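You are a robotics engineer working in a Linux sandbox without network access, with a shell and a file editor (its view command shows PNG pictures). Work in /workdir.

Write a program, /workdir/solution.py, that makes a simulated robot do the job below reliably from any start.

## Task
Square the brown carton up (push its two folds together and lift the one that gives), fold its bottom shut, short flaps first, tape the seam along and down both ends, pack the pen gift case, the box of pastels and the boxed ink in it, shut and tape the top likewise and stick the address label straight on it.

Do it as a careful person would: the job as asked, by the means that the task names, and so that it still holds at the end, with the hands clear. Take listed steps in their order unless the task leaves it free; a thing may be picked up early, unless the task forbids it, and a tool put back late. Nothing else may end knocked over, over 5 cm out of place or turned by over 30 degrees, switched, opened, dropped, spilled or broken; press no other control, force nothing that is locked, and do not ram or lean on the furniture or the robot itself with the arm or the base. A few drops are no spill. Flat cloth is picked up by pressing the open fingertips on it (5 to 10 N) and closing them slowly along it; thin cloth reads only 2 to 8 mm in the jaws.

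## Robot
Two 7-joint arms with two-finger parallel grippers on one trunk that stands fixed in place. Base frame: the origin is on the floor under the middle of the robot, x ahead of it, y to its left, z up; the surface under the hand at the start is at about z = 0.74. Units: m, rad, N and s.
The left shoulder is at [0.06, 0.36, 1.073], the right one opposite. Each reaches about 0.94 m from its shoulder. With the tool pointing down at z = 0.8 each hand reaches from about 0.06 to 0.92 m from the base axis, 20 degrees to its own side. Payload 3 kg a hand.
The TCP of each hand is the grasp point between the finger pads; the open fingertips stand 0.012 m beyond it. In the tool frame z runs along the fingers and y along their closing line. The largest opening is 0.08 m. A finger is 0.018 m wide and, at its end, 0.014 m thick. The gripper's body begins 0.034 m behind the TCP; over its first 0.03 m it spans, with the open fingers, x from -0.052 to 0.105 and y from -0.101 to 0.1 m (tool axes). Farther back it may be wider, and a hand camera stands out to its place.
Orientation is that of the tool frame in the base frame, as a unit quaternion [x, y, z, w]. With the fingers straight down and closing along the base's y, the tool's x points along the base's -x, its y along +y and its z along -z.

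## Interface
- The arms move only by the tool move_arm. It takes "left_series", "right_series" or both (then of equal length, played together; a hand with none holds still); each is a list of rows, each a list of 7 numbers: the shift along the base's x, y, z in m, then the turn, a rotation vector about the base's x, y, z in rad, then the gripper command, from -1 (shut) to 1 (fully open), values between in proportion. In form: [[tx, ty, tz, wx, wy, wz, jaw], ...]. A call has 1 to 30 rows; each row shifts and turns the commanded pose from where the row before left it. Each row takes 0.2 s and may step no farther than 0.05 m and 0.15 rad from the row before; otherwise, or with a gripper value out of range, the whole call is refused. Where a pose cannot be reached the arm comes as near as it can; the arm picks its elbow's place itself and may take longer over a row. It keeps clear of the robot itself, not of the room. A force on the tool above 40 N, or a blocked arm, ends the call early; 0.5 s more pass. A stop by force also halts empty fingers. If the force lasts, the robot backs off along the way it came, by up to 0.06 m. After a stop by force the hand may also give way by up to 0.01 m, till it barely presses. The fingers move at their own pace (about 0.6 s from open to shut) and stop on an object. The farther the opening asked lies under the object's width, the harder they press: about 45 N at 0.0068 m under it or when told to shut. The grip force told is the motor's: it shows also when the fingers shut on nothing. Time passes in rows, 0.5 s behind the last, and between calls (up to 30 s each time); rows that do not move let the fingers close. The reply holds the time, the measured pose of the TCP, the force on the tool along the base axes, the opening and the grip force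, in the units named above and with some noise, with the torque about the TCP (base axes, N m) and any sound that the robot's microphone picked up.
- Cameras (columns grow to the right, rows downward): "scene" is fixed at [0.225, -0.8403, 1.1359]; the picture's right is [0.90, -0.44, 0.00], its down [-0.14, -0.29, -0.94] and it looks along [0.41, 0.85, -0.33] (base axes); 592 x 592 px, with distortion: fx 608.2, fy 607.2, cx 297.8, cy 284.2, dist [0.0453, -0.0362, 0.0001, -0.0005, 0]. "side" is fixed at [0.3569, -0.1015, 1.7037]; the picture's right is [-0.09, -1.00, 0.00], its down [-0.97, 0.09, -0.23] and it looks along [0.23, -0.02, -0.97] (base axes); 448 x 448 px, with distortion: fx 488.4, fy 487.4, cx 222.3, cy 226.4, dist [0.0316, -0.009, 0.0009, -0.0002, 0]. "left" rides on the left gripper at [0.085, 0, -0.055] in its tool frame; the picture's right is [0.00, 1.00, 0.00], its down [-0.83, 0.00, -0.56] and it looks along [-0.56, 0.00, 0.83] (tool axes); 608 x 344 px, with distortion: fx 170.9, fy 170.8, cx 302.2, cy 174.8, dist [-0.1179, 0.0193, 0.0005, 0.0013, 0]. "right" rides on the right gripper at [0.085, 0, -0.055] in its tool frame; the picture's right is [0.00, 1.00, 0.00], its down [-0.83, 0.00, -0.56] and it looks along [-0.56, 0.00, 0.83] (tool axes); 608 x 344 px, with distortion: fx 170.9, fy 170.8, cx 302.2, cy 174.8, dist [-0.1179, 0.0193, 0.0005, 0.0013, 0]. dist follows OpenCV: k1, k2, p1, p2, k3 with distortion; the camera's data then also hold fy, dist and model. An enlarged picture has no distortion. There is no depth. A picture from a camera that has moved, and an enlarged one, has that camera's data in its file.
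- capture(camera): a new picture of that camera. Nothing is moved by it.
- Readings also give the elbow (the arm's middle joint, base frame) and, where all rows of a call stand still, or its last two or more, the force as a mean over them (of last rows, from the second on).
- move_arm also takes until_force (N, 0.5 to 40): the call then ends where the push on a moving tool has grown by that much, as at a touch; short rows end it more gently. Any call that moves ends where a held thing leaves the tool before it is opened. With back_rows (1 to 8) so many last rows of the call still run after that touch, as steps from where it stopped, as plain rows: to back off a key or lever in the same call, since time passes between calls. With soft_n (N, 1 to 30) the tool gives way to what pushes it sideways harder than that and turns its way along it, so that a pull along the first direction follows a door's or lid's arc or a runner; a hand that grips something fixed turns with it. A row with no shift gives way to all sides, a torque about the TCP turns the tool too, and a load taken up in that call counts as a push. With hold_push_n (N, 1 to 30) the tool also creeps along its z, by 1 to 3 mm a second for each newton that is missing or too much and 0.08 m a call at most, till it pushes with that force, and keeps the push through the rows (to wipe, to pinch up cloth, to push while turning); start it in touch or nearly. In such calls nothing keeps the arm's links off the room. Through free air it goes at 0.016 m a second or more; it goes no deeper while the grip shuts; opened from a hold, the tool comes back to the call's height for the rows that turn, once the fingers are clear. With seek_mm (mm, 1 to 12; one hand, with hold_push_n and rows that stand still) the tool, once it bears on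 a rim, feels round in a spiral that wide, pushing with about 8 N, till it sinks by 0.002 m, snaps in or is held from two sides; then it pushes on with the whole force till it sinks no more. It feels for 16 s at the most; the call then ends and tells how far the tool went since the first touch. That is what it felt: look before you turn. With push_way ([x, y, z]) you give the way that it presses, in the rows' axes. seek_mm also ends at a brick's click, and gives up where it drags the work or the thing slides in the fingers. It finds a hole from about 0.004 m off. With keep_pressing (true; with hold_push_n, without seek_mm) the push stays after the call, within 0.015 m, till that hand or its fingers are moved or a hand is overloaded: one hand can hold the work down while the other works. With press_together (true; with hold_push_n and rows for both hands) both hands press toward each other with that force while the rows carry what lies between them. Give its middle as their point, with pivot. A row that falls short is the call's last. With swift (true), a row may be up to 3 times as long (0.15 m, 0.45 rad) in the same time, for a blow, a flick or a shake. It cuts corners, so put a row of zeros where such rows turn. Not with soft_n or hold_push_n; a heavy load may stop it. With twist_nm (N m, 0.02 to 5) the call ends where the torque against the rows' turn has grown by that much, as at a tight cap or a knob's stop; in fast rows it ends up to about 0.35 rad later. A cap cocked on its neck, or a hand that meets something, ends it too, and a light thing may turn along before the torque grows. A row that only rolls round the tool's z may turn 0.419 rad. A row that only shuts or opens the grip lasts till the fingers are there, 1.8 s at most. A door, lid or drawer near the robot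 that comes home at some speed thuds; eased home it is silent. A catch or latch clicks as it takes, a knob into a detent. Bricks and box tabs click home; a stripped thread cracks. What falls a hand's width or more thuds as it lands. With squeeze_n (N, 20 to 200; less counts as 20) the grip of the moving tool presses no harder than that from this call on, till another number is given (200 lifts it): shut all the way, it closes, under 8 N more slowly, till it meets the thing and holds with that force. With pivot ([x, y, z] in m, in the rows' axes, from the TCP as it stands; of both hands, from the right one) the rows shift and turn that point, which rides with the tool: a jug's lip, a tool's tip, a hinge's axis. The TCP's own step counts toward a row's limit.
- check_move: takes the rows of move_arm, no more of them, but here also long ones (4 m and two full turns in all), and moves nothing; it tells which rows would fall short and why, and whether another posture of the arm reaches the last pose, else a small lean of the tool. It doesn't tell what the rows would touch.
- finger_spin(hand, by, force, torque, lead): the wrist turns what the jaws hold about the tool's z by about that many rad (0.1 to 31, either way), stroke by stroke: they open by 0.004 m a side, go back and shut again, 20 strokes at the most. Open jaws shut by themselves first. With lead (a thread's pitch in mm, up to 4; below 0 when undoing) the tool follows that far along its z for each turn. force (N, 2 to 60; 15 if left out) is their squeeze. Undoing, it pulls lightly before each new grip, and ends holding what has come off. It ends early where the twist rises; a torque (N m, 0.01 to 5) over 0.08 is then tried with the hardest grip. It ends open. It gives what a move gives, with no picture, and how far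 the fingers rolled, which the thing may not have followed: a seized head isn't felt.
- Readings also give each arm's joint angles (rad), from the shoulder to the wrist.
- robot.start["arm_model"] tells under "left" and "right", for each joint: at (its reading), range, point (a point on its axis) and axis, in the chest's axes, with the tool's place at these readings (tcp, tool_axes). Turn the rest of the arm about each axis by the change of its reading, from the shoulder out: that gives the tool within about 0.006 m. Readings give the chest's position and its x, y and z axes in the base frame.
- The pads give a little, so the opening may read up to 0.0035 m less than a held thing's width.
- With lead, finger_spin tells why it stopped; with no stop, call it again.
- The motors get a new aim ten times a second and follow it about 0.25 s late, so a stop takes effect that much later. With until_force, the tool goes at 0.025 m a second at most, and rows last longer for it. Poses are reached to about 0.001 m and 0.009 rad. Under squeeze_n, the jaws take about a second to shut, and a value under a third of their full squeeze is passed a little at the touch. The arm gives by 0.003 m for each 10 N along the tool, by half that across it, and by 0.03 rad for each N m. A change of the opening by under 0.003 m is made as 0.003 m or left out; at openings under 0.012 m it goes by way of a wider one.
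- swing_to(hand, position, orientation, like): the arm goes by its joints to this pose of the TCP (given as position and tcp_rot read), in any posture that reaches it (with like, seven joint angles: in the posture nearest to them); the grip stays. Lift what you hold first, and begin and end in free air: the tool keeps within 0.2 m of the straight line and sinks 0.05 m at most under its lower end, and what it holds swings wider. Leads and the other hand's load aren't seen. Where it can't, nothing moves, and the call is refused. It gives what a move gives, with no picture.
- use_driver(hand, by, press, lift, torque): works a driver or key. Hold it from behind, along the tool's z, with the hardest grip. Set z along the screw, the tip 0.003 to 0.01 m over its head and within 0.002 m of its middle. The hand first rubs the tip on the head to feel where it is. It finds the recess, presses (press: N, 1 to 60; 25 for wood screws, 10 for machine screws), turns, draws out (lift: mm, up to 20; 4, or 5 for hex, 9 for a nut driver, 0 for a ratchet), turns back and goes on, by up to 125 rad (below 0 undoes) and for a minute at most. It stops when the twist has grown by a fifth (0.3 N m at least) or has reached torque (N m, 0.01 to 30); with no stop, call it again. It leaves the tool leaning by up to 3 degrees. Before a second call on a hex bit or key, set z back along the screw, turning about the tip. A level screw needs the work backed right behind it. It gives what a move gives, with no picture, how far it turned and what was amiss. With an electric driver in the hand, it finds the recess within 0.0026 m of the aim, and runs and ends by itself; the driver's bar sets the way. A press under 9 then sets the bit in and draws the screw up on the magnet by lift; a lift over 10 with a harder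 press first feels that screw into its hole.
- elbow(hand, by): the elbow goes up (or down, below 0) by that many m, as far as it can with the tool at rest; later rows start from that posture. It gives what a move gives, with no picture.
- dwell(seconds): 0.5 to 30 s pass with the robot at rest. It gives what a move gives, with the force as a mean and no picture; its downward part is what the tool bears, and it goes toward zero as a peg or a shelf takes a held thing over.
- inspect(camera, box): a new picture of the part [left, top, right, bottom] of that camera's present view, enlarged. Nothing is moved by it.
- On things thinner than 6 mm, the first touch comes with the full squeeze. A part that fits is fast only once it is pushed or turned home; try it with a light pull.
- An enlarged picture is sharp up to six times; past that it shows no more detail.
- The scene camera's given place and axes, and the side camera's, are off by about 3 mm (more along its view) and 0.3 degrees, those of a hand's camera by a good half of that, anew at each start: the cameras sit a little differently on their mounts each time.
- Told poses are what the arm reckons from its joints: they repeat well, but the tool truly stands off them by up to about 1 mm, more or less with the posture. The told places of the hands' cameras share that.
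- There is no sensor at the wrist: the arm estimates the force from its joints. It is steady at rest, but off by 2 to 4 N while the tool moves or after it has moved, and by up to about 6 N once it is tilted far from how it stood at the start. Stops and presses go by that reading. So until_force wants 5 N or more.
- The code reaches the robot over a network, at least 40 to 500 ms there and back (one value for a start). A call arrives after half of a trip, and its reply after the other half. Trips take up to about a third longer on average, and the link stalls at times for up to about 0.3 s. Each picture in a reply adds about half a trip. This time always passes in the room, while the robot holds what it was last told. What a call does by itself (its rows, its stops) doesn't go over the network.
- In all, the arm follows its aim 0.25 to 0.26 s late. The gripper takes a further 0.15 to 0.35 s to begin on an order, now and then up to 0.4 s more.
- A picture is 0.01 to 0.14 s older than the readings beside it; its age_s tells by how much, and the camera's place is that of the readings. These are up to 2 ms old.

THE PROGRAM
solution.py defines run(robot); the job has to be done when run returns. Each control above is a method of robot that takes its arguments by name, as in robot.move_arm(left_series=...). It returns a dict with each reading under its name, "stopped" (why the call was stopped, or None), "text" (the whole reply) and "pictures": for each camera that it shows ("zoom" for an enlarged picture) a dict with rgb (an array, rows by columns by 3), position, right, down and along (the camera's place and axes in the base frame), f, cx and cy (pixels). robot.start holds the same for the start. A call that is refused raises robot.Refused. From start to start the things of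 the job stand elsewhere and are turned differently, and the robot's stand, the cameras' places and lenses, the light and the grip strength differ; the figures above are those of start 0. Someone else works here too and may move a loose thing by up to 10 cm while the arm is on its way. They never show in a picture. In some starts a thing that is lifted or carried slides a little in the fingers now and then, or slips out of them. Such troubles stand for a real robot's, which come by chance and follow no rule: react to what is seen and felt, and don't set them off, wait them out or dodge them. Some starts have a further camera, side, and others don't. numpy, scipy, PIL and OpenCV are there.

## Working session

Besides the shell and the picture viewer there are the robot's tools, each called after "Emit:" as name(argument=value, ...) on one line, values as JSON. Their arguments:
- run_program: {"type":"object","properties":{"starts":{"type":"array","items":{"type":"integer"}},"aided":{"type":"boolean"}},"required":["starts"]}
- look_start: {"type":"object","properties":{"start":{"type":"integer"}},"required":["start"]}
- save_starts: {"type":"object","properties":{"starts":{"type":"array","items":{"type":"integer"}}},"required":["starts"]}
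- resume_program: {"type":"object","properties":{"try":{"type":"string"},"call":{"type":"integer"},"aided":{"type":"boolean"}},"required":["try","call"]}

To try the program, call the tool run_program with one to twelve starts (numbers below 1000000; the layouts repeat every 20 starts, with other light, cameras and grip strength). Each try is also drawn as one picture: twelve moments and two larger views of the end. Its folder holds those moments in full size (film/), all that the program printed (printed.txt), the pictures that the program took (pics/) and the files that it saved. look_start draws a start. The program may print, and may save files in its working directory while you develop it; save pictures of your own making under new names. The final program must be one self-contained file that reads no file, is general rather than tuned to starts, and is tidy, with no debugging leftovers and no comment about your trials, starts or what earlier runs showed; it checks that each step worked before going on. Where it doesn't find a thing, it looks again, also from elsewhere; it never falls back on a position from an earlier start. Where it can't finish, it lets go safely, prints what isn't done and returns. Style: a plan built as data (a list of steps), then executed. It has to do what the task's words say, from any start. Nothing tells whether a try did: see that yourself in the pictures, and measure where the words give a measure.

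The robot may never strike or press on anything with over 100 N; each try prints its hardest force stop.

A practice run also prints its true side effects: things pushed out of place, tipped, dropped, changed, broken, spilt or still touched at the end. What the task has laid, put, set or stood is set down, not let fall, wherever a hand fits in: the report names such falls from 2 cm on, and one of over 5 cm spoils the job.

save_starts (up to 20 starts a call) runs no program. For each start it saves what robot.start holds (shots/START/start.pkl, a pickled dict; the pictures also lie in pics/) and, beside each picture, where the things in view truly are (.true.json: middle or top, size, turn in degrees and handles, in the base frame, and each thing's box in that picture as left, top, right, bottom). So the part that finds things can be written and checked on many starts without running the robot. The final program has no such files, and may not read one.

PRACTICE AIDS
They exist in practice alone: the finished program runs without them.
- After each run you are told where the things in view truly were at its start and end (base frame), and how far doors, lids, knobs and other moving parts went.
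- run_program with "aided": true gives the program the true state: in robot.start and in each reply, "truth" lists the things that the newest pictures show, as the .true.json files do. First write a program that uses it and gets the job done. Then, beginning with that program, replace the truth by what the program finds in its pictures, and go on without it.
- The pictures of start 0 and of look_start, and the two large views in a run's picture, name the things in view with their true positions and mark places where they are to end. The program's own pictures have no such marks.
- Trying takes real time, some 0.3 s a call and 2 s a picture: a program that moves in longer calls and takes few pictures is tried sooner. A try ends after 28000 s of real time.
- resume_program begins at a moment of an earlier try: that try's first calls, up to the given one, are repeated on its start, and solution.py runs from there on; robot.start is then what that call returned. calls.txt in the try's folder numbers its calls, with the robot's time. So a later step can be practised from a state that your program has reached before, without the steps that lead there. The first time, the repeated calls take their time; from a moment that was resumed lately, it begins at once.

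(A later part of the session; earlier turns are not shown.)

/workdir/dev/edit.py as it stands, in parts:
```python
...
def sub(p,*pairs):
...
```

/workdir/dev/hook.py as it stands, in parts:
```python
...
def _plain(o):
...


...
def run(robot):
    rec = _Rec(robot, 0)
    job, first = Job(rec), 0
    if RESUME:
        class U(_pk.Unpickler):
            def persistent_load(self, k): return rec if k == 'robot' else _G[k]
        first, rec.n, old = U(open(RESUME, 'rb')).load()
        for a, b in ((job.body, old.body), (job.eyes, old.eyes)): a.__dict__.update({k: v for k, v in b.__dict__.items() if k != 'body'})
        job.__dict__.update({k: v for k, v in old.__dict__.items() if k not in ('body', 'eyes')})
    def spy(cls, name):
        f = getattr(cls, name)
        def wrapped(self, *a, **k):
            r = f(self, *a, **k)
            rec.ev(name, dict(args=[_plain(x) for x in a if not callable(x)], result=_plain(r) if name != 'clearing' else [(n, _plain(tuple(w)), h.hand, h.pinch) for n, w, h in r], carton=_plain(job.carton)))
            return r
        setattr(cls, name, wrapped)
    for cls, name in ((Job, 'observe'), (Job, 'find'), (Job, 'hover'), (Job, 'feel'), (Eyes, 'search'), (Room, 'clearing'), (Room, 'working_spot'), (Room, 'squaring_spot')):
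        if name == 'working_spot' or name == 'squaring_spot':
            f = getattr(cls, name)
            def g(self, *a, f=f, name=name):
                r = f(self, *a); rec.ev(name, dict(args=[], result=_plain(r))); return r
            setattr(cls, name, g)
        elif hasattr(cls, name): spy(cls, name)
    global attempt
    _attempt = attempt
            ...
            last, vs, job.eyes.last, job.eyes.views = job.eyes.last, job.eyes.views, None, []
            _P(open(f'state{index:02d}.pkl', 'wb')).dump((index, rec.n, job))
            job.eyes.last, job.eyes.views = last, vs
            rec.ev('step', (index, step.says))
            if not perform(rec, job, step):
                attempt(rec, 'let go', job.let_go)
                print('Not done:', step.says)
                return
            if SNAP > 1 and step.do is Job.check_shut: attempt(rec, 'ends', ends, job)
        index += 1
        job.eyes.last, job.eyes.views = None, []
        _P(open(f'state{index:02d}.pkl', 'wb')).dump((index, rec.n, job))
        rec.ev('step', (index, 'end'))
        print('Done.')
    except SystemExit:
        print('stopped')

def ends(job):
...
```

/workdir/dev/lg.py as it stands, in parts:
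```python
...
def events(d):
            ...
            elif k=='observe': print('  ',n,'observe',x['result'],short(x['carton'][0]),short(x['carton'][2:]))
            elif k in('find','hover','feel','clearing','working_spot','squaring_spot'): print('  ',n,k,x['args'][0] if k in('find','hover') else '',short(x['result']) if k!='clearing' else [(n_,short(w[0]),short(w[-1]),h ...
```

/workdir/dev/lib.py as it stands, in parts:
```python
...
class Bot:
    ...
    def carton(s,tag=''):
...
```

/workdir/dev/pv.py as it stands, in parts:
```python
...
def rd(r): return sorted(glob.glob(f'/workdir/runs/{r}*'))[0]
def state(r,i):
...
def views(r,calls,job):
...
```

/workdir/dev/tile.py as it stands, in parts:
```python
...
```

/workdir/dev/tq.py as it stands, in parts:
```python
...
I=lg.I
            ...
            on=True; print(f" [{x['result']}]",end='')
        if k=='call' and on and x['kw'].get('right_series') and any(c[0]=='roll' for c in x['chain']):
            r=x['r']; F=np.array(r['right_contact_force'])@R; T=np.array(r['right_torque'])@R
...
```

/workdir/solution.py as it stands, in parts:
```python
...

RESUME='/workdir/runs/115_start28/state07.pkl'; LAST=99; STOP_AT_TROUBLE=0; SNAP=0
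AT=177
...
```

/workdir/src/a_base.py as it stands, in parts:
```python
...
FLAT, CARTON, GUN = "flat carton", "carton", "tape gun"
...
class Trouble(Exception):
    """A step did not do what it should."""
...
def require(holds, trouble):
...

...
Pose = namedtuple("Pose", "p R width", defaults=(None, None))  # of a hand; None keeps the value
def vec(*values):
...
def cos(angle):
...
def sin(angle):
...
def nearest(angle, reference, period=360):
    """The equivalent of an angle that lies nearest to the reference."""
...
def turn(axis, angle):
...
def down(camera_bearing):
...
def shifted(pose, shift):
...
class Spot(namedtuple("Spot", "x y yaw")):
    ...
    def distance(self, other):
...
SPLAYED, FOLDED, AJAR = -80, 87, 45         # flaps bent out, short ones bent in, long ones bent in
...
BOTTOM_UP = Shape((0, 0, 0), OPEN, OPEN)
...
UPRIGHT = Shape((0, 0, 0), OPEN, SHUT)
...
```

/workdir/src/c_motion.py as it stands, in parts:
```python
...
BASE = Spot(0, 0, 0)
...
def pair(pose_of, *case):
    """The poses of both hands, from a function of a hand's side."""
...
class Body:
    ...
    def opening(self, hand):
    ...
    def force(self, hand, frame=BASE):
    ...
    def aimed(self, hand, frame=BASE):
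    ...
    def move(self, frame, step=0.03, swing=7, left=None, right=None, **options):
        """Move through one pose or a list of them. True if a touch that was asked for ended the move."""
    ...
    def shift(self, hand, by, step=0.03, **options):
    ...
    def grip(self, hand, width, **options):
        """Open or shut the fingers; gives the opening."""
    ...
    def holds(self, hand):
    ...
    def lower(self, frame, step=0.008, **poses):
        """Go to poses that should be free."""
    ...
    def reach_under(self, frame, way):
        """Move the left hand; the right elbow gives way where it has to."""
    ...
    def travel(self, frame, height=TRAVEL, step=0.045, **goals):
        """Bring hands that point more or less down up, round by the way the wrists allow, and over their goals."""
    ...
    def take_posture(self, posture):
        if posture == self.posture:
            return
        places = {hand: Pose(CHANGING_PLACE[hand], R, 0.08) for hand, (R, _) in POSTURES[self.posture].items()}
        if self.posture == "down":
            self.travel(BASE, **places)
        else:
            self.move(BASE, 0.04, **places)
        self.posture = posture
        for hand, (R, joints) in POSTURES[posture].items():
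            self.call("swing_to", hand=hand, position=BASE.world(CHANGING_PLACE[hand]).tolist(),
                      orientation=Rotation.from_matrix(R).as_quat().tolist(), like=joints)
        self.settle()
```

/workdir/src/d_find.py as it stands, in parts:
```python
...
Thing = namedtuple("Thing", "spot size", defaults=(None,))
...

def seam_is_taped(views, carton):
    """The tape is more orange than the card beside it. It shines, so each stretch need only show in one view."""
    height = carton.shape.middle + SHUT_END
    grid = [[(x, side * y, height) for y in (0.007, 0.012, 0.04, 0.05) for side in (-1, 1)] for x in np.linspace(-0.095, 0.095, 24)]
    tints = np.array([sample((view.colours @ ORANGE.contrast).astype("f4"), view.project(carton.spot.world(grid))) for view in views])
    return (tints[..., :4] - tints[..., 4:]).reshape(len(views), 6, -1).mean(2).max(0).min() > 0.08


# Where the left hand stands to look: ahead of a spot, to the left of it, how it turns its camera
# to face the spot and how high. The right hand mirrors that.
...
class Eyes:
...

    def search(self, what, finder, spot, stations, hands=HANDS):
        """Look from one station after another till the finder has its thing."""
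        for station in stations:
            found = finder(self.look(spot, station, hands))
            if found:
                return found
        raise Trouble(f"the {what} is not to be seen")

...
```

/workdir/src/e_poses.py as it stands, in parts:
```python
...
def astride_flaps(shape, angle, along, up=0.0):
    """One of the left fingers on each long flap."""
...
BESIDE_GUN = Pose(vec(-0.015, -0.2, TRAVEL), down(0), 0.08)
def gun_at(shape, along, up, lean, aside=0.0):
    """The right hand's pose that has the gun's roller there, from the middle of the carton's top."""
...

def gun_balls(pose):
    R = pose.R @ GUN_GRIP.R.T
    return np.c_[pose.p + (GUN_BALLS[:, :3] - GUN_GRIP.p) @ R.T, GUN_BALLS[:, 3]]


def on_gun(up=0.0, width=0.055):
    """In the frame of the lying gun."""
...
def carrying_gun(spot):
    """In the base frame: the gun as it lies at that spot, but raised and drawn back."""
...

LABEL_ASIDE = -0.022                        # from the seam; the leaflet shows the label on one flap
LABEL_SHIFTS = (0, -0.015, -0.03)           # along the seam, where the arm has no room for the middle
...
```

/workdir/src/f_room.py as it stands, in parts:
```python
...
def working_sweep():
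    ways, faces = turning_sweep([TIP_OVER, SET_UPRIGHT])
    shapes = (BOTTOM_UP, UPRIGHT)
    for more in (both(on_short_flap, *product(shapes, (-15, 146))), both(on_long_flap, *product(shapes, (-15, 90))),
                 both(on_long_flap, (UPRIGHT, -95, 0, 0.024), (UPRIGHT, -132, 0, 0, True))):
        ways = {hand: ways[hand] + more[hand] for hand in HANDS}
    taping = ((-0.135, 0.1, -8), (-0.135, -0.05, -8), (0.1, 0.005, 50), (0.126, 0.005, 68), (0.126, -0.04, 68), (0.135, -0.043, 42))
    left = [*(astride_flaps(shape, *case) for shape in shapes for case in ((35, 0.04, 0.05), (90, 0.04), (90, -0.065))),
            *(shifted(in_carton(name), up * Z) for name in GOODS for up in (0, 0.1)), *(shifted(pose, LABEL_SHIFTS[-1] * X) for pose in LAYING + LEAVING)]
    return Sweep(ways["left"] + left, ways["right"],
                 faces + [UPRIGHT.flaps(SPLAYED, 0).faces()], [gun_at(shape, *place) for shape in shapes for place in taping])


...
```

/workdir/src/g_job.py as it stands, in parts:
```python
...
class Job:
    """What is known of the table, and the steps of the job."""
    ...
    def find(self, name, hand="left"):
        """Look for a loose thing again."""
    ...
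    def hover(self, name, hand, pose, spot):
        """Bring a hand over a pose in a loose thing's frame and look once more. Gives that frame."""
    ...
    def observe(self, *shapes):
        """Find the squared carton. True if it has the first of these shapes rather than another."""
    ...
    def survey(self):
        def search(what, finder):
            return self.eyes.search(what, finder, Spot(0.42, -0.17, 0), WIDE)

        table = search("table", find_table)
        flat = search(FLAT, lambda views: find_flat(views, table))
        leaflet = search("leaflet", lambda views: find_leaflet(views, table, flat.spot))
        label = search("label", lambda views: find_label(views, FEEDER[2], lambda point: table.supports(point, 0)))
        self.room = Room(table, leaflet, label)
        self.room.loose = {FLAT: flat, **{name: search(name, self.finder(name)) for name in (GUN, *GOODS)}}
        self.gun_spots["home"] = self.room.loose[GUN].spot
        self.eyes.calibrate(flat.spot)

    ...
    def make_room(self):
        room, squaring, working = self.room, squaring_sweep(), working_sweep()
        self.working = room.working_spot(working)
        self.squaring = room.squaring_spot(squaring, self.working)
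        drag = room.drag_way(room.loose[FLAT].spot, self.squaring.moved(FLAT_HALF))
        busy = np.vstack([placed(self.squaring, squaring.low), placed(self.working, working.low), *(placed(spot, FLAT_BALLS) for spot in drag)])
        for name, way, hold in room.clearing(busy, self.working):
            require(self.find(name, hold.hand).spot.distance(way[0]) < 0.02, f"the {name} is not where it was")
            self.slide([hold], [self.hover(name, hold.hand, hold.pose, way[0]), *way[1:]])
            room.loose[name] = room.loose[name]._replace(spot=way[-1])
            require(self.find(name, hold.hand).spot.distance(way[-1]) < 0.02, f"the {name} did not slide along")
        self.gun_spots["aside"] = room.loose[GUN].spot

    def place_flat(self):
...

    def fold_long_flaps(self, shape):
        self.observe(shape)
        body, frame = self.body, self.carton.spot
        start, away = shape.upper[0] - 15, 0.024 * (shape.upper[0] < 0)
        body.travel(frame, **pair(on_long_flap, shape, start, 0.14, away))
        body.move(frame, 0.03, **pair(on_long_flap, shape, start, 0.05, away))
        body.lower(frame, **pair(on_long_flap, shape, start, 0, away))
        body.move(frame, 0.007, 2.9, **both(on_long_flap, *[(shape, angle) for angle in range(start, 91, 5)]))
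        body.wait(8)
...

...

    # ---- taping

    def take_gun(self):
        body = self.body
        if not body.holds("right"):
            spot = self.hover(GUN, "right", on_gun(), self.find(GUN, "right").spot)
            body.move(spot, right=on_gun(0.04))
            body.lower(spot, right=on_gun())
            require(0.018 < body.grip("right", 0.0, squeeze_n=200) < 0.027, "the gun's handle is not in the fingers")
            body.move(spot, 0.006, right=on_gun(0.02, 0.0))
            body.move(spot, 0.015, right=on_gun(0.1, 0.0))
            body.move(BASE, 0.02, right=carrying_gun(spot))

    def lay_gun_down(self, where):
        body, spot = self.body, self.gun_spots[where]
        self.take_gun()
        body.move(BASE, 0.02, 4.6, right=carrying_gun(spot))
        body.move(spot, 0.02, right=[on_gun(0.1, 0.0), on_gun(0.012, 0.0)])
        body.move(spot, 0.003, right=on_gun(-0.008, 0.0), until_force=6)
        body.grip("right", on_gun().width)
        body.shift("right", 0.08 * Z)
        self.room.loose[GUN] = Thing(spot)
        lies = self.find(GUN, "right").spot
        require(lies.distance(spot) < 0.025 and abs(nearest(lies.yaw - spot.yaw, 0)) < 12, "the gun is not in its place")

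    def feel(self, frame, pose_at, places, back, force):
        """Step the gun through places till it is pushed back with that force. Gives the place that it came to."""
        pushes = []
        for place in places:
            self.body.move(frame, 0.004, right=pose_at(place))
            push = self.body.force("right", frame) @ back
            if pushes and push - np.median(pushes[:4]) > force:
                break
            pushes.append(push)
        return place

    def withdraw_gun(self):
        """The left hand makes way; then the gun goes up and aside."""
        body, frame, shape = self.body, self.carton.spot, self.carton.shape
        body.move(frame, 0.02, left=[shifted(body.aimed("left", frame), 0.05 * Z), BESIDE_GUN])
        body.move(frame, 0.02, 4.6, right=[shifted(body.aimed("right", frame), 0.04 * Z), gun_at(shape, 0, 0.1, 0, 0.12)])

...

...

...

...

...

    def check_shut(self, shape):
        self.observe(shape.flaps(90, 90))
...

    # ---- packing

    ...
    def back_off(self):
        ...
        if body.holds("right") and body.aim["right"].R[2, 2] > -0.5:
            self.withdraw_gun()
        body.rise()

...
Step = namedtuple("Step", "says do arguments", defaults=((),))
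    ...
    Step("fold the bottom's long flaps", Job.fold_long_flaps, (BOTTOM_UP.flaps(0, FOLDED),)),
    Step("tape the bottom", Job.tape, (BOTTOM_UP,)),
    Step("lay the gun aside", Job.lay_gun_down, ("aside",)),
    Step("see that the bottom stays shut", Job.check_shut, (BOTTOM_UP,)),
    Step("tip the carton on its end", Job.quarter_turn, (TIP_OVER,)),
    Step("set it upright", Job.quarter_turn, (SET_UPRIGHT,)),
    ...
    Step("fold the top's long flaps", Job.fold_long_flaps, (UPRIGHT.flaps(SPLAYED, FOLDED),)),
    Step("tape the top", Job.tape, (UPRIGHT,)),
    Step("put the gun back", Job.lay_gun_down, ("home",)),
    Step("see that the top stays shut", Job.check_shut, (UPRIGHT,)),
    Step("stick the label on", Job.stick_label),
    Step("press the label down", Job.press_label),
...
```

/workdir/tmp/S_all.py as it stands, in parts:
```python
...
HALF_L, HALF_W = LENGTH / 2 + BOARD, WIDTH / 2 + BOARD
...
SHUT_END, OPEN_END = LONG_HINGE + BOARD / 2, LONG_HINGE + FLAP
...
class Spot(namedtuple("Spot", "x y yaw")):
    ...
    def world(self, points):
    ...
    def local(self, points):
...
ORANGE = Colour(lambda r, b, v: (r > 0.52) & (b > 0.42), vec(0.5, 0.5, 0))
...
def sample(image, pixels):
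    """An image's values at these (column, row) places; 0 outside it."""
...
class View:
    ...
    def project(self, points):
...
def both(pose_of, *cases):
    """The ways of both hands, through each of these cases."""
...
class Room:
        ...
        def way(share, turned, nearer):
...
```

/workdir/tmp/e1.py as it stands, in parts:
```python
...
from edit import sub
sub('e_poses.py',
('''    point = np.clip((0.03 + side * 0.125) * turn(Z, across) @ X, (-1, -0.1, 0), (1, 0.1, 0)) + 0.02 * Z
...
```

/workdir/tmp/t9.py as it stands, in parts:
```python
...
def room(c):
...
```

View /workdir/tmp/v.png

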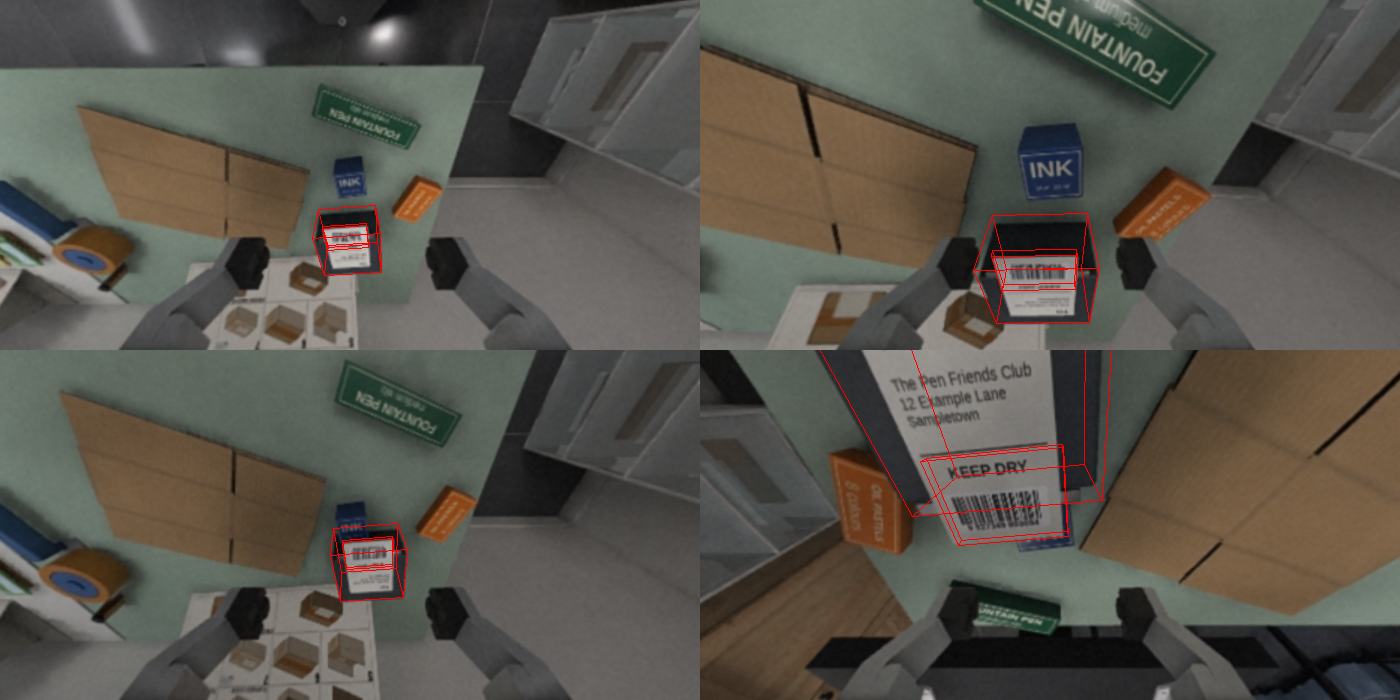

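```bash
cd /workdir && cat dev/edit.py dev/mk.py; python - <<'E'
import sys; sys.path.insert(0,'dev')
import lg,numpy as np
for r in ('114_start39','114_start25'):
    print([round(x['r']['right_opening']*1000,2) for k,n,x in lg.events('runs/'+r) if k=='call' and any(c[0]=='feel' for c in x['chain'])][:28])
from pv import *
r='115_start24'
caps=[n for k,n,x in lg.events(rd(r)) if k=='call' and x['name']=='capture' and any(c[0]=='ends' for c in x['chain'])]
for st,cs in ((10,caps[:2]),(22,caps[2:])):
    job=state(r,st); vs=views(r,cs,job); c=job.carton; h=c.shape.middle+SHUT_END
    for v,s in zip(vs,(-1,1)):
        grid=[[(s*HALF_L,side*y,h-d) for y in (0.007,0.012,0.04,0.05) for side in (-1,1)] for d in np.arange(0.005,0.095,0.01)]
        t=sample((v.colours@ORANGE.contrast).astype('f4'),v.project(c.spot.world(grid)))
        print(st,s,np.round((t[:,:4]-t[:,4:]).mean(1),2),np.round(c.spot.local(v.position),3))
E
```

```text
import os
def sub(p,*pairs):
    p=os.path.join('/workdir/src',p) if '/' not in p else p
    s=open(p).read()
    for a,b in pairs:
        assert a in s,(p,a); s=s.replace(a,b)
    open(p,'w').write(s)
import glob
def source(): return ''.join(open(f).read() for f in sorted(glob.glob('/workdir/src/[a-z]_*.py')))
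def load():
    import types,sys; m=types.ModuleType('S'); sys.modules['S']=m; src=source(); open('/workdir/tmp/S_all.py','w').write(src); exec(compile(src,'/workdir/tmp/S_all.py','exec'),m.__dict__); return m
[22.0, 22.0, 22.0, 22.0, 22.0, 22.0, 22.0, 22.1, 22.4, 22.6, 22.9, 23.2, 23.4, 23.8, 22.0, 22.0, 22.0, 22.0, 22.0, 22.0, 22.0, 22.0, 22.0, 22.0, 22.0, 22.0, 22.0, 22.0]
[21.8, 21.8, 21.8, 21.8, 21.8, 21.8, 21.8, 21.8, 22.2, 22.6, 22.6, 22.9, 23.3, 23.3, 21.8, 21.8, 21.8, 21.8, 21.8, 21.8, 21.8, 21.8, 21.8, 21.8, 21.8, 21.8, 21.8, 21.8]
10 -1 [ 0.04  0.    0.01 -0.01 -0.    0.    0.01  0.   -0.02] [-0.2   -0.001  0.281]
10 1 [ 0.37  0.33  0.34  0.32  0.31  0.26  0.02  0.01 -0.  ] [ 0.202 -0.005  0.284]
22 -1 [ 0.03 -0.    0.01 -0.    0.32  0.28  0.28  0.25  0.26] [-0.198 -0.008  0.213]
22 1 [0.3  0.26 0.26 0.24 0.23 0.21 0.21 0.2  0.06] [ 0.202 -0.005  0.215]
```

```bash
cd /workdir && cp -r src tmp/src_c12 && python - <<'E'
import sys,re; sys.path.insert(0,'dev')
from edit import sub
s=open('src/g_job.py').read()
a=s.index('    # ---- taping'); b=s.index('    # ---- packing')
s=s[:a]+'''    # ---- taping

    def take_gun(self):
        body = self.body
        spot = self.hover(GUN, "right", on_gun(), self.find(GUN, "right").spot)
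        body.move(spot, right=on_gun(0.04))
        body.lower(spot, right=on_gun())
        require(0.018 < body.grip("right", 0.0, squeeze_n=GUN_SQUEEZE) < 0.027, "the gun's handle is not in the fingers")
        self.gun_spots.setdefault("home", spot)
        body.move(spot, 0.006, right=on_gun(0.02, 0.0))
        body.move(spot, 0.015, right=on_gun(0.1, 0.0))
        body.move(BASE, 0.02, right=carrying_gun(spot))

    def lay_gun_down(self, where):
        body, spot = self.body, self.gun_spots[where]
        body.move(BASE, 0.02, 4.6, right=carrying_gun(spot))
        body.move(spot, 0.02, right=[on_gun(0.1, 0.0), on_gun(0.012, 0.0)])
        body.move(spot, 0.003, right=on_gun(-0.008, 0.0), until_force=6)
        body.grip("right", on_gun().width)
        body.shift("right", 0.08 * Z)
        self.room.loose[GUN] = Thing(spot)
        body.swing("down")

    def put_gun_back(self):
        def at_home():
            home, lies = self.gun_spots["home"], self.find(GUN, "right").spot
            return lies.distance(home) < 0.025 and abs(nearest(lies.yaw - home.yaw, 0)) < 8

        if not self.body.holds("right"):
            if at_home():
                return
            self.take_gun()
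        self.lay_gun_down("home")
        require(at_home(), "the gun is not in its place")

    def is_taped(self, shape):
        self.observe(shape.flaps(90, 90))
        views = self.eyes.views
        for place in OVER_ENDS:
            shown = tape_shows(views, self.carton)
            if shown.any() and not shown.all():
                views = views + self.eyes.look_from(self.carton.spot, pair(over_end, shape, *place))
        return tape_shows(views, self.carton).all()

    def tape(self, shape, where):
        """Tape the seam and both ends, and lay the gun down there."""
        if self.body.holds("right"):
            self.lay_gun_down(where)
        if not self.is_taped(shape):
            self.observe(shape.flaps(AJAR, FOLDED))
            self.take_gun()
            Strip(self.body, self.carton).lay()
            self.lay_gun_down(where)
            require(self.is_taped(shape), "the tape does not lie along the seam and down both ends")

'''+s[b:]
strip='''

# ---------------------------------------------------------------- taping

GUN_SQUEEZE = 30                            # N
Place = namedtuple("Place", "along up lean twist", defaults=(0,))


class Strip:
    """One strip of tape: up the far end, along the seam toward the robot and down the near end.

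    A place of the gun gives where its roller is (mm from the middle of the carton's top), how the gun leans
    and how far the hand is twisted on the handle. A weak grip gives way before the roller presses hard
    enough for the tape to stick; twisted, it bears more.
    """
    PRESSED = 9                             # mm: the roller's place when it presses on the top

    def __init__(self, body, carton):
        self.body, self.frame, self.shape = body, carton.spot, carton.shape
        self.twist = np.interp(body.readings["right_grasp_force"], (20, GUN_SQUEEZE), (12, 3))
        self.slid = 0.0                     # mm: how far the handle has slid through the fingers

    def pose(self, along, up, lean, twist=0):
        pose = gun_at(self.shape, (along + self.slid * sin(lean)) / 1000, (up + self.slid * cos(lean)) / 1000, lean)
        return pose._replace(R=turn(Y, twist) @ pose.R)

    def roll(self, *places, step=0.004, swing=3.4):
        """Move the gun through places. Gives what was heard on the way."""
        self.body.heard = ""
        self.body.move(self.frame, step, swing, right=[self.pose(*place) for place in places])
        return self.body.heard

    def feel(self, places, reading, growth):
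        """Step the gun through places till a reading has grown by that much. Gives that place."""
        before = []
        for place in places:
            self.roll(place)
            if before and reading() - np.median(before[:4]) > growth:
                return place
            before.append(reading())
        raise Trouble("the gun's roller meets nothing")

    def feel_wall(self, alongs, up, lean):
        """The wall's push on the roller prises the fingers a little apart."""
        return self.feel([Place(along, up, lean) for along in alongs], lambda: self.body.opening("right"), 0.00015).along

    def flaps(self, along, up, angle=90):
        return astride_flaps(self.shape, angle, along, up)

    def approach(self):
        body, frame = self.body, self.frame
        body.travel(frame, left=BESIDE_GUN)
        body.move(frame, 0.018, 4.6, right=[gun_beside(self.shape), self.pose(-137, 100, -8), self.pose(-137, -50, -8)])
        body.reach_under(frame, [self.flaps(0.04, 0.05, 35), self.flaps(0.04, 0.015, 35)])
        body.move(frame, 0.008, left=[self.flaps(0.04, 0, angle) for angle in range(35, 91, 11)])
        body.move(frame, 0.003, left=self.flaps(0.04, -0.009))

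    def up_far_end(self):
        wall = self.feel_wall(np.arange(-124, -90, 2.5), -50, -8)
        heard = self.roll((wall, -50, -8, -self.twist), (wall, -6, -8, -self.twist), (wall, -6, -8), (wall, 12, -8), (wall + 3, 26, -8), (-95, 32, -5))
        require("rip" in heard, "the tape has not stuck to the far end")

    def along_seam(self):
        body, top = self.body, self.PRESSED
        self.slid = self.feel([Place(-95, up, -5) for up in range(30, -3, -2)], lambda: body.force("right")[2], 5).up - top
        self.roll((-85, top, -2))
        body.move(self.frame, 0.02, left=[self.flaps(0.04, 0.03), shifted(self.flaps(0.04, 0.08), -0.15 * Y)])
        heard = self.roll((-40, top, 3), (0, top, 6), (50, top, 12), (95, top, 20), (100, top - 5, 50), step=0.008, swing=2.6)
        require("rip" in heard, "no tape came off the roll")

    def down_near_end(self):
        body, top, twist = self.body, self.PRESSED, self.twist
        body.move(self.frame, 0.02, left=[self.flaps(-0.065, 0.08), self.flaps(-0.065, 0.01)])
        body.move(self.frame, 0.004, left=self.flaps(-0.065, -0.011))
        self.roll((100, top - 7, 68), (107, top - 8, 68), (112, 16, 68), (126, 5, 68))
        wall = self.feel_wall(np.arange(126, 96, -2.5), -10, 68)
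        self.roll((wall, -10, 68, twist), (wall, -40, 68, twist))
        for lean in range(43, 22, -4):
            if "snap" in self.roll((wall + (68 - lean) / 4, -43, lean, twist), step=0.008, swing=5):
                return self.roll((wall + 22, -44, lean), (wall + 20, 40, 32), step=0.01, swing=5)
        raise Trouble("the tape is not cut")

    def withdraw(self):
        """The left hand makes way; then the gun goes up and aside."""
        body, frame = self.body, self.frame
        body.move(frame, 0.02, left=[shifted(body.aimed("left", frame), 0.06 * Z), BESIDE_GUN])
        hand = body.aimed("right", frame)
        low = gun_balls(gun_beside(self.shape))[-1, 2] - gun_balls(hand)[-1, 2]
        body.move(frame, 0.02, 4.6, right=[shifted(hand, max(low - 0.02, 0) * Z), gun_beside(self.shape)])

    def lay(self):
        for part in (self.approach, self.up_far_end, self.along_seam, self.down_near_end, self.withdraw):
            part()
'''
s=strip+s
open('src/g_job.py','w').write(s)
sub('g_job.py',('        self.gun_spots["home"] = self.room.loose[GUN].spot\n',''),
 ('            self.withdraw_gun()','            Strip(body, self.carton).withdraw()'),
 ('''Job.tape, (BOTTOM_UP,)),
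    Step("lay the gun aside", Job.lay_gun_down, ("aside",)),
    Step("see that the bottom stays shut", Job.check_shut, (BOTTOM_UP,)),
''','''Job.tape, (BOTTOM_UP, "aside")),
'''),
 ('''Job.tape, (UPRIGHT,)),
    Step("put the gun back", Job.lay_gun_down, ("home",)),
    Step("see that the top stays shut", Job.check_shut, (UPRIGHT,)),
''','''Job.tape, (UPRIGHT, "home")),
    Step("put the gun back", Job.put_gun_back),
'''),
 ('''way[1:]])
            room.loose[name] = room.loose[name]._replace(spot=way[-1])
''','''way[1:]])
            if name == GUN:
                self.gun_spots.setdefault("home", room.loose[GUN].spot)
            room.loose[name] = room.loose[name]._replace(spot=way[-1])
'''))
sub('e_poses.py',('def gun_balls(pose):','''def gun_beside(shape):
    return gun_at(shape, 0, 0.1, 0, 0.12)


def gun_balls(pose):'''),
('LABEL_ASIDE = ','''OVER_ENDS = [(0.135, 0.0, 0.08), (0.135, 0.04, 0.12)]


def over_end(side, shape, along, aside, up):
    """A hand's camera beyond an end of the carton, looking back at it."""
    return Pose(vec(side * along, side * aside, shape.middle + SHUT_END + up), down(90 - 90 * side), 0.08)


LABEL_ASIDE = '''))
sub('c_motion.py',('''        if posture == self.posture:
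            return
        places''','''        if posture != self.posture:
            self.swing(posture)

    def swing(self, posture):
        """Bring both arms into a posture by their joints, however they have wound up."""
        places'''))
s=open('src/d_find.py').read()
a=s.index('def seam_is_taped'); b=s.index('# Where the left hand stands')
s=s[:a]+'''def tape_shows(views, carton):
    """For each stretch of the seam and for both ends, whether it is more orange than the card beside it.

    The tape shines, so a stretch need only show in one view.
    """
    top = (carton.shape.middle + SHUT_END) * Z
    lines = [*np.linspace(top - 0.1 * X, top + 0.1 * X, 32).reshape(8, 4, 3), *(top + end * HALF_L * X - np.linspace(0.01 * Z, 0.035 * Z, 4) for end in (-1, 1))]
    grid = carton.spot.world(np.array(lines)[:, :, None] + np.outer([7, -7, 12, -12, 40, -40, 50, -50], Y / 1000))
    shown = np.zeros(len(lines), bool)
    for view in views:
        tints, along = sample((view.colours @ ORANGE.contrast).astype("f4"), view.project(grid)), carton.spot.local(view.position)[0]
        facing = np.r_[[True] * 8, along < -0.17, along > 0.17] & sample(view.valid, view.project(grid)).all((1, 2))
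        shown |= facing & ((tints[..., :4] - tints[..., 4:]).mean(2).min(1) > 0.07)
    return shown


'''+s[b:]
s=s.replace('''    def search(self, what''','''    def look_from(self, frame, poses):
        self.body.travel(frame, **poses)
        self.body.move(frame, 0.04, **poses)
        return [self.view(hand) for hand in poses]

    def search(self, what''')
open('src/d_find.py','w').write(s)
sub('dev/hook.py',("(Job, 'feel')","(Strip, 'feel'), (Job, 'is_taped')"),("step.do is Job.check_shut","step.do is Job.tape"),("args=[_plain(x) for x in a if not callable(x)]","args=[_plain(x) for x in a if not callable(x) and not isinstance(x, list)]"))
sub('dev/lg.py',("'feel','clearing'","'feel','is_taped','clearing'"))
from pv import *
r='115_start24'
caps=[n for k,n,x in lg.events(rd(r)) if k=='call' and x['name']=='capture' and any(c[0] in('ends','check_shut') for c in x['chain'])]
for st,cs in ((10,caps[:4]),(22,caps[4:])):
    job=state(r,st); vs=views(r,cs,job)
    for v in vs: print(st,tape_shows([v],job.carton).astype(int))
for r in ('113_start0','113_start9','114_start33','115_start24','115_start39','115_start28'):
    caps=[n for k,n,x in lg.events(rd(r)) if k=='call' and x['name']=='capture' and any(c[0]=='fold_long_flaps' for c in x['chain'])]
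    job=state(r,7); vs=views(r,caps[:2],job); print(r,tape_shows(vs,job.carton).astype(int))
E
grep -n "FLAT_FACES" -m1 src/a_base.py >/dev/null; cat tmp/t9.py
```

```text
10 [1 1 0 0 0 1 1 1 0 0]
10 [1 1 1 1 1 1 1 0 0 0]
10 [1 1 1 1 1 1 1 1 0 0]
10 [1 1 1 1 1 1 1 1 0 1]
22 [1 0 0 0 0 0 1 1 0 0]
22 [1 1 1 1 1 1 0 0 0 0]
22 [1 1 1 1 1 1 1 1 0 0]
22 [1 1 1 1 1 1 1 1 0 1]
113_start0 [0 0 0 0 0 0 0 0 0 0]
113_start9 [0 0 0 0 0 0 0 0 0 0]
114_start33 [0 0 0 0 0 0 0 0 0 0]
115_start24 [0 0 0 0 0 0 0 0 0 0]
115_start39 [0 0 0 0 0 0 0 0 0 0]
115_start28 [0 0 0 0 0 0 0 0 0 0]
import sys,pickle,time; sys.path.insert(0,'/workdir/dev'); import mk; S=mk.load(); globals().update({k:v for k,v in S.__dict__.items() if k[0]!='_'})
sc=pickle.load(open('/workdir/tmp/scenes.pkl','rb'))
SQ,WK=squaring_sweep(),working_sweep()
def room(c):
    r=Room(Table(*c['tb']),Spot(*c['lf']),Spot(*c['lab']))
    r.loose={n:Thing(Spot(*g),GOODS[n]) for n,g in c['goods'].items()}; r.loose[GUN]=Thing(Spot(*c['gun'])); r.loose[FLAT]=Thing(Spot(*c['fl'])); return r
if __name__=='__main__':
  for s,c in sc.items():
    r=room(c); t=time.time(); o=f"{s:2d} f{c['tb'][0]:.2f} l{c['tb'][1]:.2f} L{c['lf'][0]-c['tb'][0]:.2f}"
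    wk=r.working_spot(WK); sq=r.squaring_spot(SQ,wk); way=r.drag_way(Spot(*c['fl']),sq.moved(FLAT_HALF))
    for sw,sp in((SQ,sq),(WK,wk)): o+=f" | {sp.x:.2f} {sp.y:.2f} {sp.yaw} m{r.margin_at(sw,sp)*1000:.0f}"
    o+=f" (fix{[int(1000*clearance(placed(wk,WK.balls),[f])) for f in r.fixed]} reach{WK.reach(wk)*1000:.0f})"
    if len(sys.argv)>1:
        busy=np.vstack([placed(sq,SQ.low),placed(wk,WK.low)]+[placed(p,FLAT_BALLS) for p in way])
        for n,w,h in r.clearing(busy,wk):
            o+=f" {n[:3]}({(w[-1].x-w[0].x)*100:.0f},{(w[-1].y-w[0].y)*100:.0f},{w[-1].yaw-w[0].yaw:.0f})"; r.loose[n]=r.loose[n]._replace(spot=w[-1])
        o+=' G'+' '.join(f"{r.room_of(n,r.loose[n],busy,wk)*1000:.0f}" for n in(GUN,*GOODS))
    print(o,f'{time.time()-t:.1f}s')
```

```bash
cd /workdir && python tmp/t9.py > tmp/a.txt; python - <<'E'
import sys,re; sys.path.insert(0,'dev')
from edit import sub
sub('f_room.py',('''(UPRIGHT, -132, 0, 0, True))):''','''(UPRIGHT, -132, 0, 0, True)),
                 both(over_end, *[(shape, *place) for shape in shapes for place in OVER_ENDS])):'''))
sub('dev/go',("SNAP={int(o.get('snap',0))}","SNAP={int(o.get('snap',0))}; AS={int(o.get('as',0))}"))
sub('dev/hook.py',("        for a, b in ((job.body","        first = AS or first\n        for a, b in ((job.body"))
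E
python tmp/t9.py > tmp/b.txt; diff <(cut -d'(' -f1 tmp/a.txt) <(cut -d'(' -f1 tmp/b.txt); cat tmp/b.txt | cut -c1-100; dev/go from=115_start39:7 snap=2 stop=1
```

```text
 0 f0.41 l0.21 L0.43 | 0.53 -0.08 -90 m31 | 0.53 -0.23 215 m31 (fix[71, 42, 51] reach19) 2.2s
 1 f0.32 l0.16 L0.43 | 0.43 -0.25 -90 m33 | 0.47 -0.26 220 m20 (fix[65, 38, 19] reach18) 2.2s
 2 f0.36 l0.31 L0.43 | 0.48 0.05 -90 m92 | 0.53 -0.09 210 m25 (fix[36, 42, 51] reach13) 2.1s
 3 f0.32 l0.21 L0.43 | 0.43 -0.09 -90 m32 | 0.47 -0.25 220 m26 (fix[62, 46, 41] reach20) 2.2s
 4 f0.32 l0.16 L0.33 | 0.47 -0.10 -90 m44 | 0.47 -0.30 210 m4 (fix[3, 80, 62] reach5) 2.2s
 5 f0.27 l0.31 L0.42 | 0.40 -0.01 -90 m50 | 0.46 -0.25 220 m23 (fix[28, 86, 64] reach17) 2.2s
 6 f0.41 l0.21 L0.44 | 0.53 -0.03 -90 m32 | 0.53 -0.21 215 m30 (fix[111, 63, 60] reach18) 2.2s
 7 f0.27 l0.26 L0.42 | 0.39 -0.06 -90 m45 | 0.46 -0.24 220 m21 (fix[25, 54, 33] reach19) 2.2s
 8 f0.31 l0.16 L0.45 | 0.45 -0.14 -90 m39 | 0.48 -0.28 215 m28 (fix[60, 60, 38] reach19) 2.2s
 9 f0.36 l0.21 L0.43 | 0.48 -0.08 -90 m51 | 0.48 -0.25 220 m39 (fix[54, 107, 104] reach34) 2.1s
10 f0.32 l0.26 L0.39 | 0.43 -0.16 -90 m31 | 0.48 -0.24 220 m26 (fix[26, 43, 26] reach37) 2.2s
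11 f0.36 l0.16 L0.46 | 0.48 -0.16 -90 m37 | 0.48 -0.28 220 m25 (fix[70, 50, 69] reach13) 2.2s
12 f0.34 l0.31 L0.34 | 0.46 0.02 -90 m53 | 0.46 -0.23 220 m14 (fix[14, 140, 119] reach21) 2.2s
13 f0.36 l0.11 L0.41 | 0.48 -0.18 -90 m54 | 0.48 -0.27 215 m25 (fix[80, 71, 79] reach24) 2.2s
14 f0.41 l0.21 L0.45 | 0.53 -0.05 -90 m73 | 0.53 -0.21 215 m28 (fix[101, 86, 91] reach16) 2.2s
15 f0.32 l0.16 L0.38 | 0.47 -0.11 -90 m69 | 0.47 -0.28 215 m19 (fix[18, 76, 85] reach16) 2.2s
16 f0.42 l0.21 L0.43 | 0.54 -0.06 -90 m45 | 0.54 -0.23 215 m22 (fix[75, 88, 72] reach10) 2.1s
17 f0.33 l0.16 L0.40 | 0.45 -0.13 -90 m27 | 0.48 -0.28 215 m26 (fix[30, 46, 25] reach19) 2.2s
18 f0.33 l0.16 L0.39 | 0.45 -0.16 -90 m35 | 0.47 -0.28 215 m15 (fix[15, 54, 45] reach16) 2.2s
19 f0.38 l0.16 L0.41 | 0.50 -0.10 -90 m34 | 0.50 -0.26 215 m29 (fix[50, 83, 60] reach22) 2.2s
resume 115_start39 call 160 (7, 'tape the bottom')
```

Emit:
resume_program(try="115_start39", call=160)

```text
start 39: the program ran to its end; ended at 865 s after 273 calls; force stops 0; side effects: parcel gun is still touched; picture: runs/118_start39/film.png
truly, at the start (base frame, m): brown carton middle [0.582, -0.252, 0.742], turned -124.0 degrees; pen gift case middle [0.419, 0.047, 0.753], turned 96.0 degrees; brown carton inside top [0.547, -0.228, 0.813], turned -124.0 degrees; box of pastels middle [0.516, 0.018, 0.752], turned 66.0 degrees; boxed ink middle [0.653, -0.064, 0.766], turned 116.0 degrees; address label middle [0.658, 0.081, 0.815], turned -89.0 degrees; label feeder middle [0.684, 0.081, 0.777], turned -89.0 degrees; brown carton back wall middle [0.504, -0.368, 0.751], turned to 178.0 degrees (shut 90.0, open 0.0); brown carton back bottom flap middle [0.435, -0.321, 0.751], turned to 0.0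 degrees (shut 90.0, open 0.0); brown carton right bottom flap middle [0.418, -0.352, 0.744], turned to -0.0 degrees (shut 90.0, open 0.0); brown carton back top flap middle [0.574, -0.415, 0.751], turned to 0.0 degrees (shut 90.0, open 0.0); brown carton left bottom flap middle [0.536, -0.178, 0.748], turned to 0.0 degrees (shut 90.0, open 0.0); brown carton front bottom flap middle [0.513, -0.205, 0.742], turned to 0.0 degrees (shut 90.0, open 0.0); brown carton left wall middle [0.602, -0.223, 0.748], turned to 2.0 degrees (shut 90.0, open 0.0); brown carton front top flap middle [0.652, -0.299, 0.742], turned to 0.0 degrees (shut 90.0, open 0.0); blue tape gun middle [0.565, -0.566, 0.769], turned 23.0 degrees
truly, at the end (base frame, m): brown carton middle [0.458, -0.2, 0.79], turned 35.0 degrees; pen gift case middle [0.508, -0.29, 0.76], turned -134.0 degrees; brown carton inside top [0.499, -0.259, 0.748], turned 35.0 degrees; box of pastels middle [0.467, -0.258, 0.758], turned 46.0 degrees; boxed ink middle [0.496, -0.241, 0.798], turned -145.0 degrees; address label middle [0.658, 0.081, 0.815], turned -89.0 degrees; blue tape gun middle [0.354, -0.348, 0.98], turned 41.0 degrees; brown carton front top flap middle [0.478, -0.23, 0.84], turned to 87.3 degrees (shut 90.0, open 0.0); brown carton left top flap middle [0.442, -0.298, 0.834], turned to 89.6 degrees (shut 90.0, open 0.0); brown carton right top flap middle [0.56, -0.218, 0.834], turned to 89.5 degrees (shut 90.0, open 0.0); brown carton back top flap middle [0.523, -0.287, 0.841], turned to 85.4 degrees (shut 90.0, open 0.0); brown carton left wall middle [0.413, -0.319, 0.79], turned to 88.1 degrees (shut 90.0, open 0.0); brown carton front bottom flap middle [0.478, -0.23, 0.742], turned to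 90.0 degrees (shut 90.0, open 0.0); brown carton left bottom flap middle [0.442, -0.298, 0.745], turned to 89.7 degrees (shut 90.0, open 0.0); brown carton right wall middle [0.588, -0.197, 0.79], turned to 88.1 degrees (shut 90.0, open 0.0); brown carton right bottom flap middle [0.56, -0.218, 0.745], turned to 89.7 degrees (shut 90.0, open 0.0)
truly, parts that move: brown carton back wall turns from 90 (shut) to 0 (open) degrees: 178 at the start, 45 to 178 on the way, 91.9 at the end; brown carton back bottom flap turns from 90 (shut) to 0 (open) degrees: 0 at the start, 0 to 90.4 on the way, 90 at the end; brown carton right bottom flap turns from 90 (shut) to 0 (open) degrees: -0 at the start, -0 to 159.4 on the way, 89.7 at the end; brown carton back top flap turns from 90 (shut) to 0 (open) degrees: 0 at the start, -134 to 90.4 on the way, 85.4 at the end; brown carton left bottom flap turns from 90 (shut) to 0 (open) degrees: 0 at the start, 0 to 157.4 on the way, 89.7 at the end; brown carton front bottom flap turns from 90 (shut) to 0 (open) degrees: 0 at the start, 0 to 90.3 on the way, 90 at the end; brown carton left wall turns from 90 (shut) to 0 (open) degrees: 2 at the start, 2 to 135 on the way, 88.1 at the end; brown carton front top flap turns from 90 (shut) to 0 (open) degrees: 0 at the start, -138.5 to 90.4 on the way, 87.3 at the end
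tape the top: no tape came off the roll
stopped
```

```bash
cd /workdir && python - <<'E'
import sys,re; sys.path.insert(0,'dev')
from edit import sub
sub('dev/tq.py',("and any(c[0]=='roll' for c in x['chain'])","and any(c[0]=='roll' for c in x['chain']) and (x['r'].get('heard') or not any(c[0]=='feel' for c in x['chain']))"),("[:12]",".replace('rip','r').replace(', ',',')"),("""f" [{x['result']}]\"""","""f" [{I(x['result'][:2])}]\""""),("if k=='call' and on and","if k=='call' and"))
E
python dev/tq.py 118; echo; python dev/lg.py 118 -e | grep -v observe | tail -22; python dev/lg.py 118 408 440 | cut -c1-150; python dev/tile.py tmp/v.png 3 0.8 runs/118_start39/pics/*zoom.png runs/118_start39/pics/[1-9]*scene.png
```

```text
118_start39
  190 [-106,-50] F2,-6 T1 o22.0 r,r; F2,-6 T-1 o22.0; F1,4 T-30 o22.0 r; [-95,20] F-1,7 T-18 o22.0; F0,6 T35 o22.0 r,r,r,r,r; F2,-1 T20 o22.4 r,r; F2,-4 T-27 o22.0; F7,-4 T-61 o22.1 r; [116,-10] F9,-3 T-86 o27.0 r,r; F2,-5 T-15 o27.2; F3,-5 T-1 o27.2; F3,-5 T-17 o27.1 snap; F2,-5 T-0 o25.0;
  419 [-106,-50] F1,-4 T1 o22.0 r,snap,r; F2,-4 T-18 o22.0; [-95,18] F-1,6 T-31 o22.0; F1,6 T34 o22.0 snap; F2,0 T39 o22.7;
## 246 [469] step (8, 'tip the carton on its end')
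## 271 [516] step (9, 'set it upright')
## 292 [556] step (10, 'bring it in line again')
## 303 [579] step (11, 'open the top wide')
## 313 [602] step (12, 'pack the pen case')
   315 find pen case ((.426,.071,96.7),(.155,.042,.026))
   318 hover pen case (.426,.071,96.7)
## 332 [641] step (13, 'pack the pastels')
   334 find pastels ((.518,.053,65.1),(.092,.052,.024))
   337 hover pastels (.518,.061,66.0)
## 351 [678] step (14, 'pack the ink')
   353 find ink ((.650,-.066,105.2),(.048,.048,.052))
   356 hover ink (.649,-.063,117.2)
## 370 [714] step (15, "fold the top's short flaps")
## 381 [754] step (16, "fold the top's long flaps")
## 392 [786] step (17, 'tape the top')
   392 is_taped  False
   394 find tape gun ((.599,-.678,-.860),None)
   397 hover tape gun (.599,-.680,-.533)
   419 feel  (-106.5,-50,-8,0)
   428 feel  (-95,18,-5,0)
## 432 [864] trouble ('tape the top', 'no tape came off the roll')
== /workdir/runs/118_start39
408 [825] reach_under:530<approach elbow |R 663,-143,956 F-1,-1,-4 o22.0/20
409 [827] reach_under:528<approach |L 466,-280,908 F1,1,2
410 [829] approach:1264<lay |L 466,-281,855 F2,2,9
411 [830] approach:1265<lay |L 466,-280,853 F-1,7,21
412 [832] feel:1246<feel_wall |L 466,-280,853 F0,6,21 |R 653,-150,956 F0,-2,-4 o22.0/20
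413 [832] feel:1246<feel_wall |L 466,-280,853 F0,7,21 |R 652,-151,956 F0,-2,-4 o22.0/20
414 [833] feel:1246<feel_wall |L 466,-281,853 F-1,6,21 |R 650,-153,957 F-1,-2,-4 o22.0/20
415 [834] feel:1246<feel_wall |L 466,-281,853 F0,6,21 |R 647,-154,957 F-1,-2,-3 o22.0/20
416 [834] feel:1246<feel_wall |L 466,-281,853 F0,7,21 |R 645,-155,956 F-1,-2,-4 o22.0/20
417 [835] feel:1246<feel_wall |L 466,-281,853 F-1,6,21 |R 644,-157,957 F0,0,-4 o22.0/20
418 [836] feel:1246<feel_wall |L 466,-281,853 F0,6,21 |R 641,-158,956 F1,0,-4 o22.1/20
419 [837] feel:1246<feel_wall |L 466,-281,853 F0,6,21 |R 640,-159,957 F2,0,-4 o22.2/20
   419 feel  (-106.5,-50,-8,0)
420 [844] up_far_end:1269<lay |L 466,-281,853 F0,6,21 |R 631,-165,1036 F0,-1,-4 o22.0/20 heard rip, snap, rip
421 [845] up_far_end:1269<lay |L 466,-281,853 F0,6,21 |R 622,-171,1042 F-1,-2,-4 o22.0/20
422 [846] feel:1246<along_seam |L 466,-281,853 F0,6,21 |R 622,-170,1040 F-2,-3,-4 o22.0/20
423 [846] feel:1246<along_seam |L 466,-281,853 F0,6,21 |R 623,-171,1038 F-1,-2,-4 o22.0/20
424 [847] feel:1246<along_seam |L 466,-281,853 F0,6,21 |R 623,-171,1035 F-2,-2,-4 o22.0/20
425 [848] feel:1246<along_seam |L 466,-281,853 F0,6,21 |R 622,-171,1034 F-2,-2,-4 o22.0/20
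426 [848] feel:1246<along_seam |L 466,-281,853 F-1,6,22 |R 622,-171,1032 F-2,-2,-4 o22.0/20
427 [849] feel:1246<along_seam |L 466,-281,853 F0,6,21 |R 623,-171,1030 F-2,-1,-1 o22.0/20
428 [850] feel:1246<along_seam |L 466,-281,853 F0,5,21 |R 623,-170,1031 F-1,-1,3 o22.0/20
   428 feel  (-95,18,-5,0)
429 [852] along_seam:1275<lay |L 466,-281,853 F0,6,21 |R 607,-181,1033 F2,0,6 o22.0/19
430 [854] along_seam:1276<lay |L 380,-157,931 F1,2,2 |R 608,-181,1033 F0,0,6 o22.0/20
431 [861] along_seam:1277<lay |R 420,-311,1036 F-1,0,6 o22.0/20 heard snap
432 [864] along_seam:1277<lay |R 322,-376,992 F-1,-1,0 o22.7/20
## 432 [864] trouble ('tape the top', 'no tape came off the roll')
```

View /workdir/tmp/v.png

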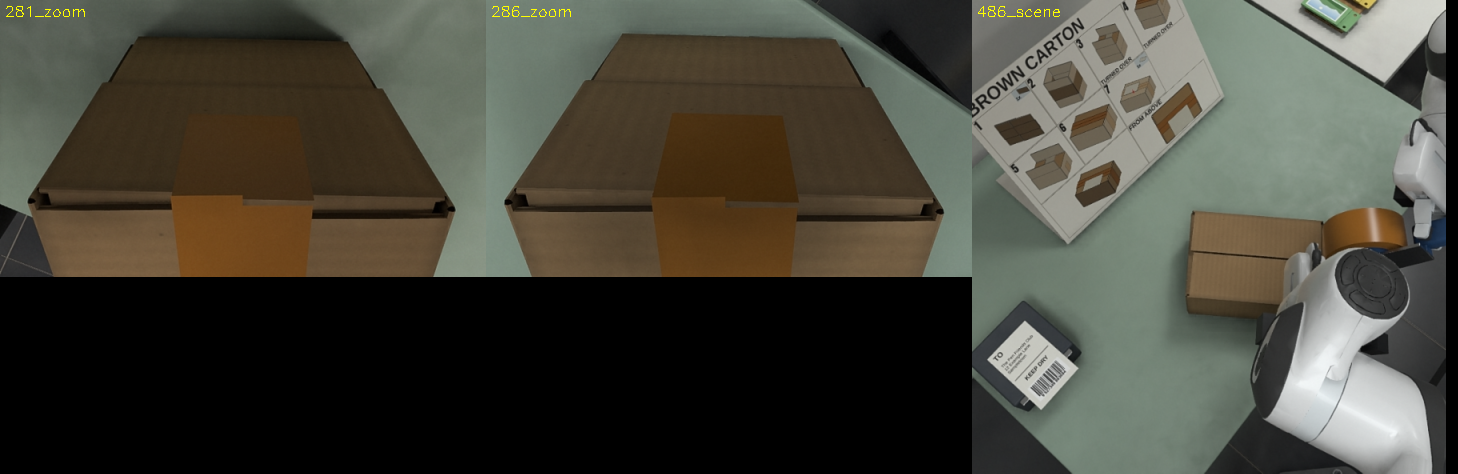

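```bash
cd /workdir && cat > tmp/e3.py <<'E'
def exp(job):
    body = job.body; s = Strip(body, job.carton)
    def roll(*p, **k):
        h = s.roll(*p, **k); F = body.force('right', s.frame); T = vec(*body.readings['right_torque']) @ s.frame.R
        print(np.round(p[-1]).astype(int), f"F{F[0]:.1f},{F[2]:.1f} T{100*T[1]:.0f} o{1000*body.opening('right'):.1f}", h)
    wall = s.feel_wall(np.arange(-124, -90, 2.5), -34, -8)
    for up in (-34, -28, -22, -16, -10, -4): roll((wall, up, -8, -s.twist))
    roll((wall, -4, -8)); roll((wall, 12, -8)); roll((wall + 3, 26, -8), (-95, 32, -5))
    s.along_seam(); print(s.slid); s.down_near_end(); s.withdraw(); job.lay_gun_down('home'); print(job.is_taped(UPRIGHT)); ends(job)
E
dev/go from=118_start39:17 exp=tmp/e3.py at=411
```

```text
resume 118_start39 call 392 (17, 'tape the top')
```

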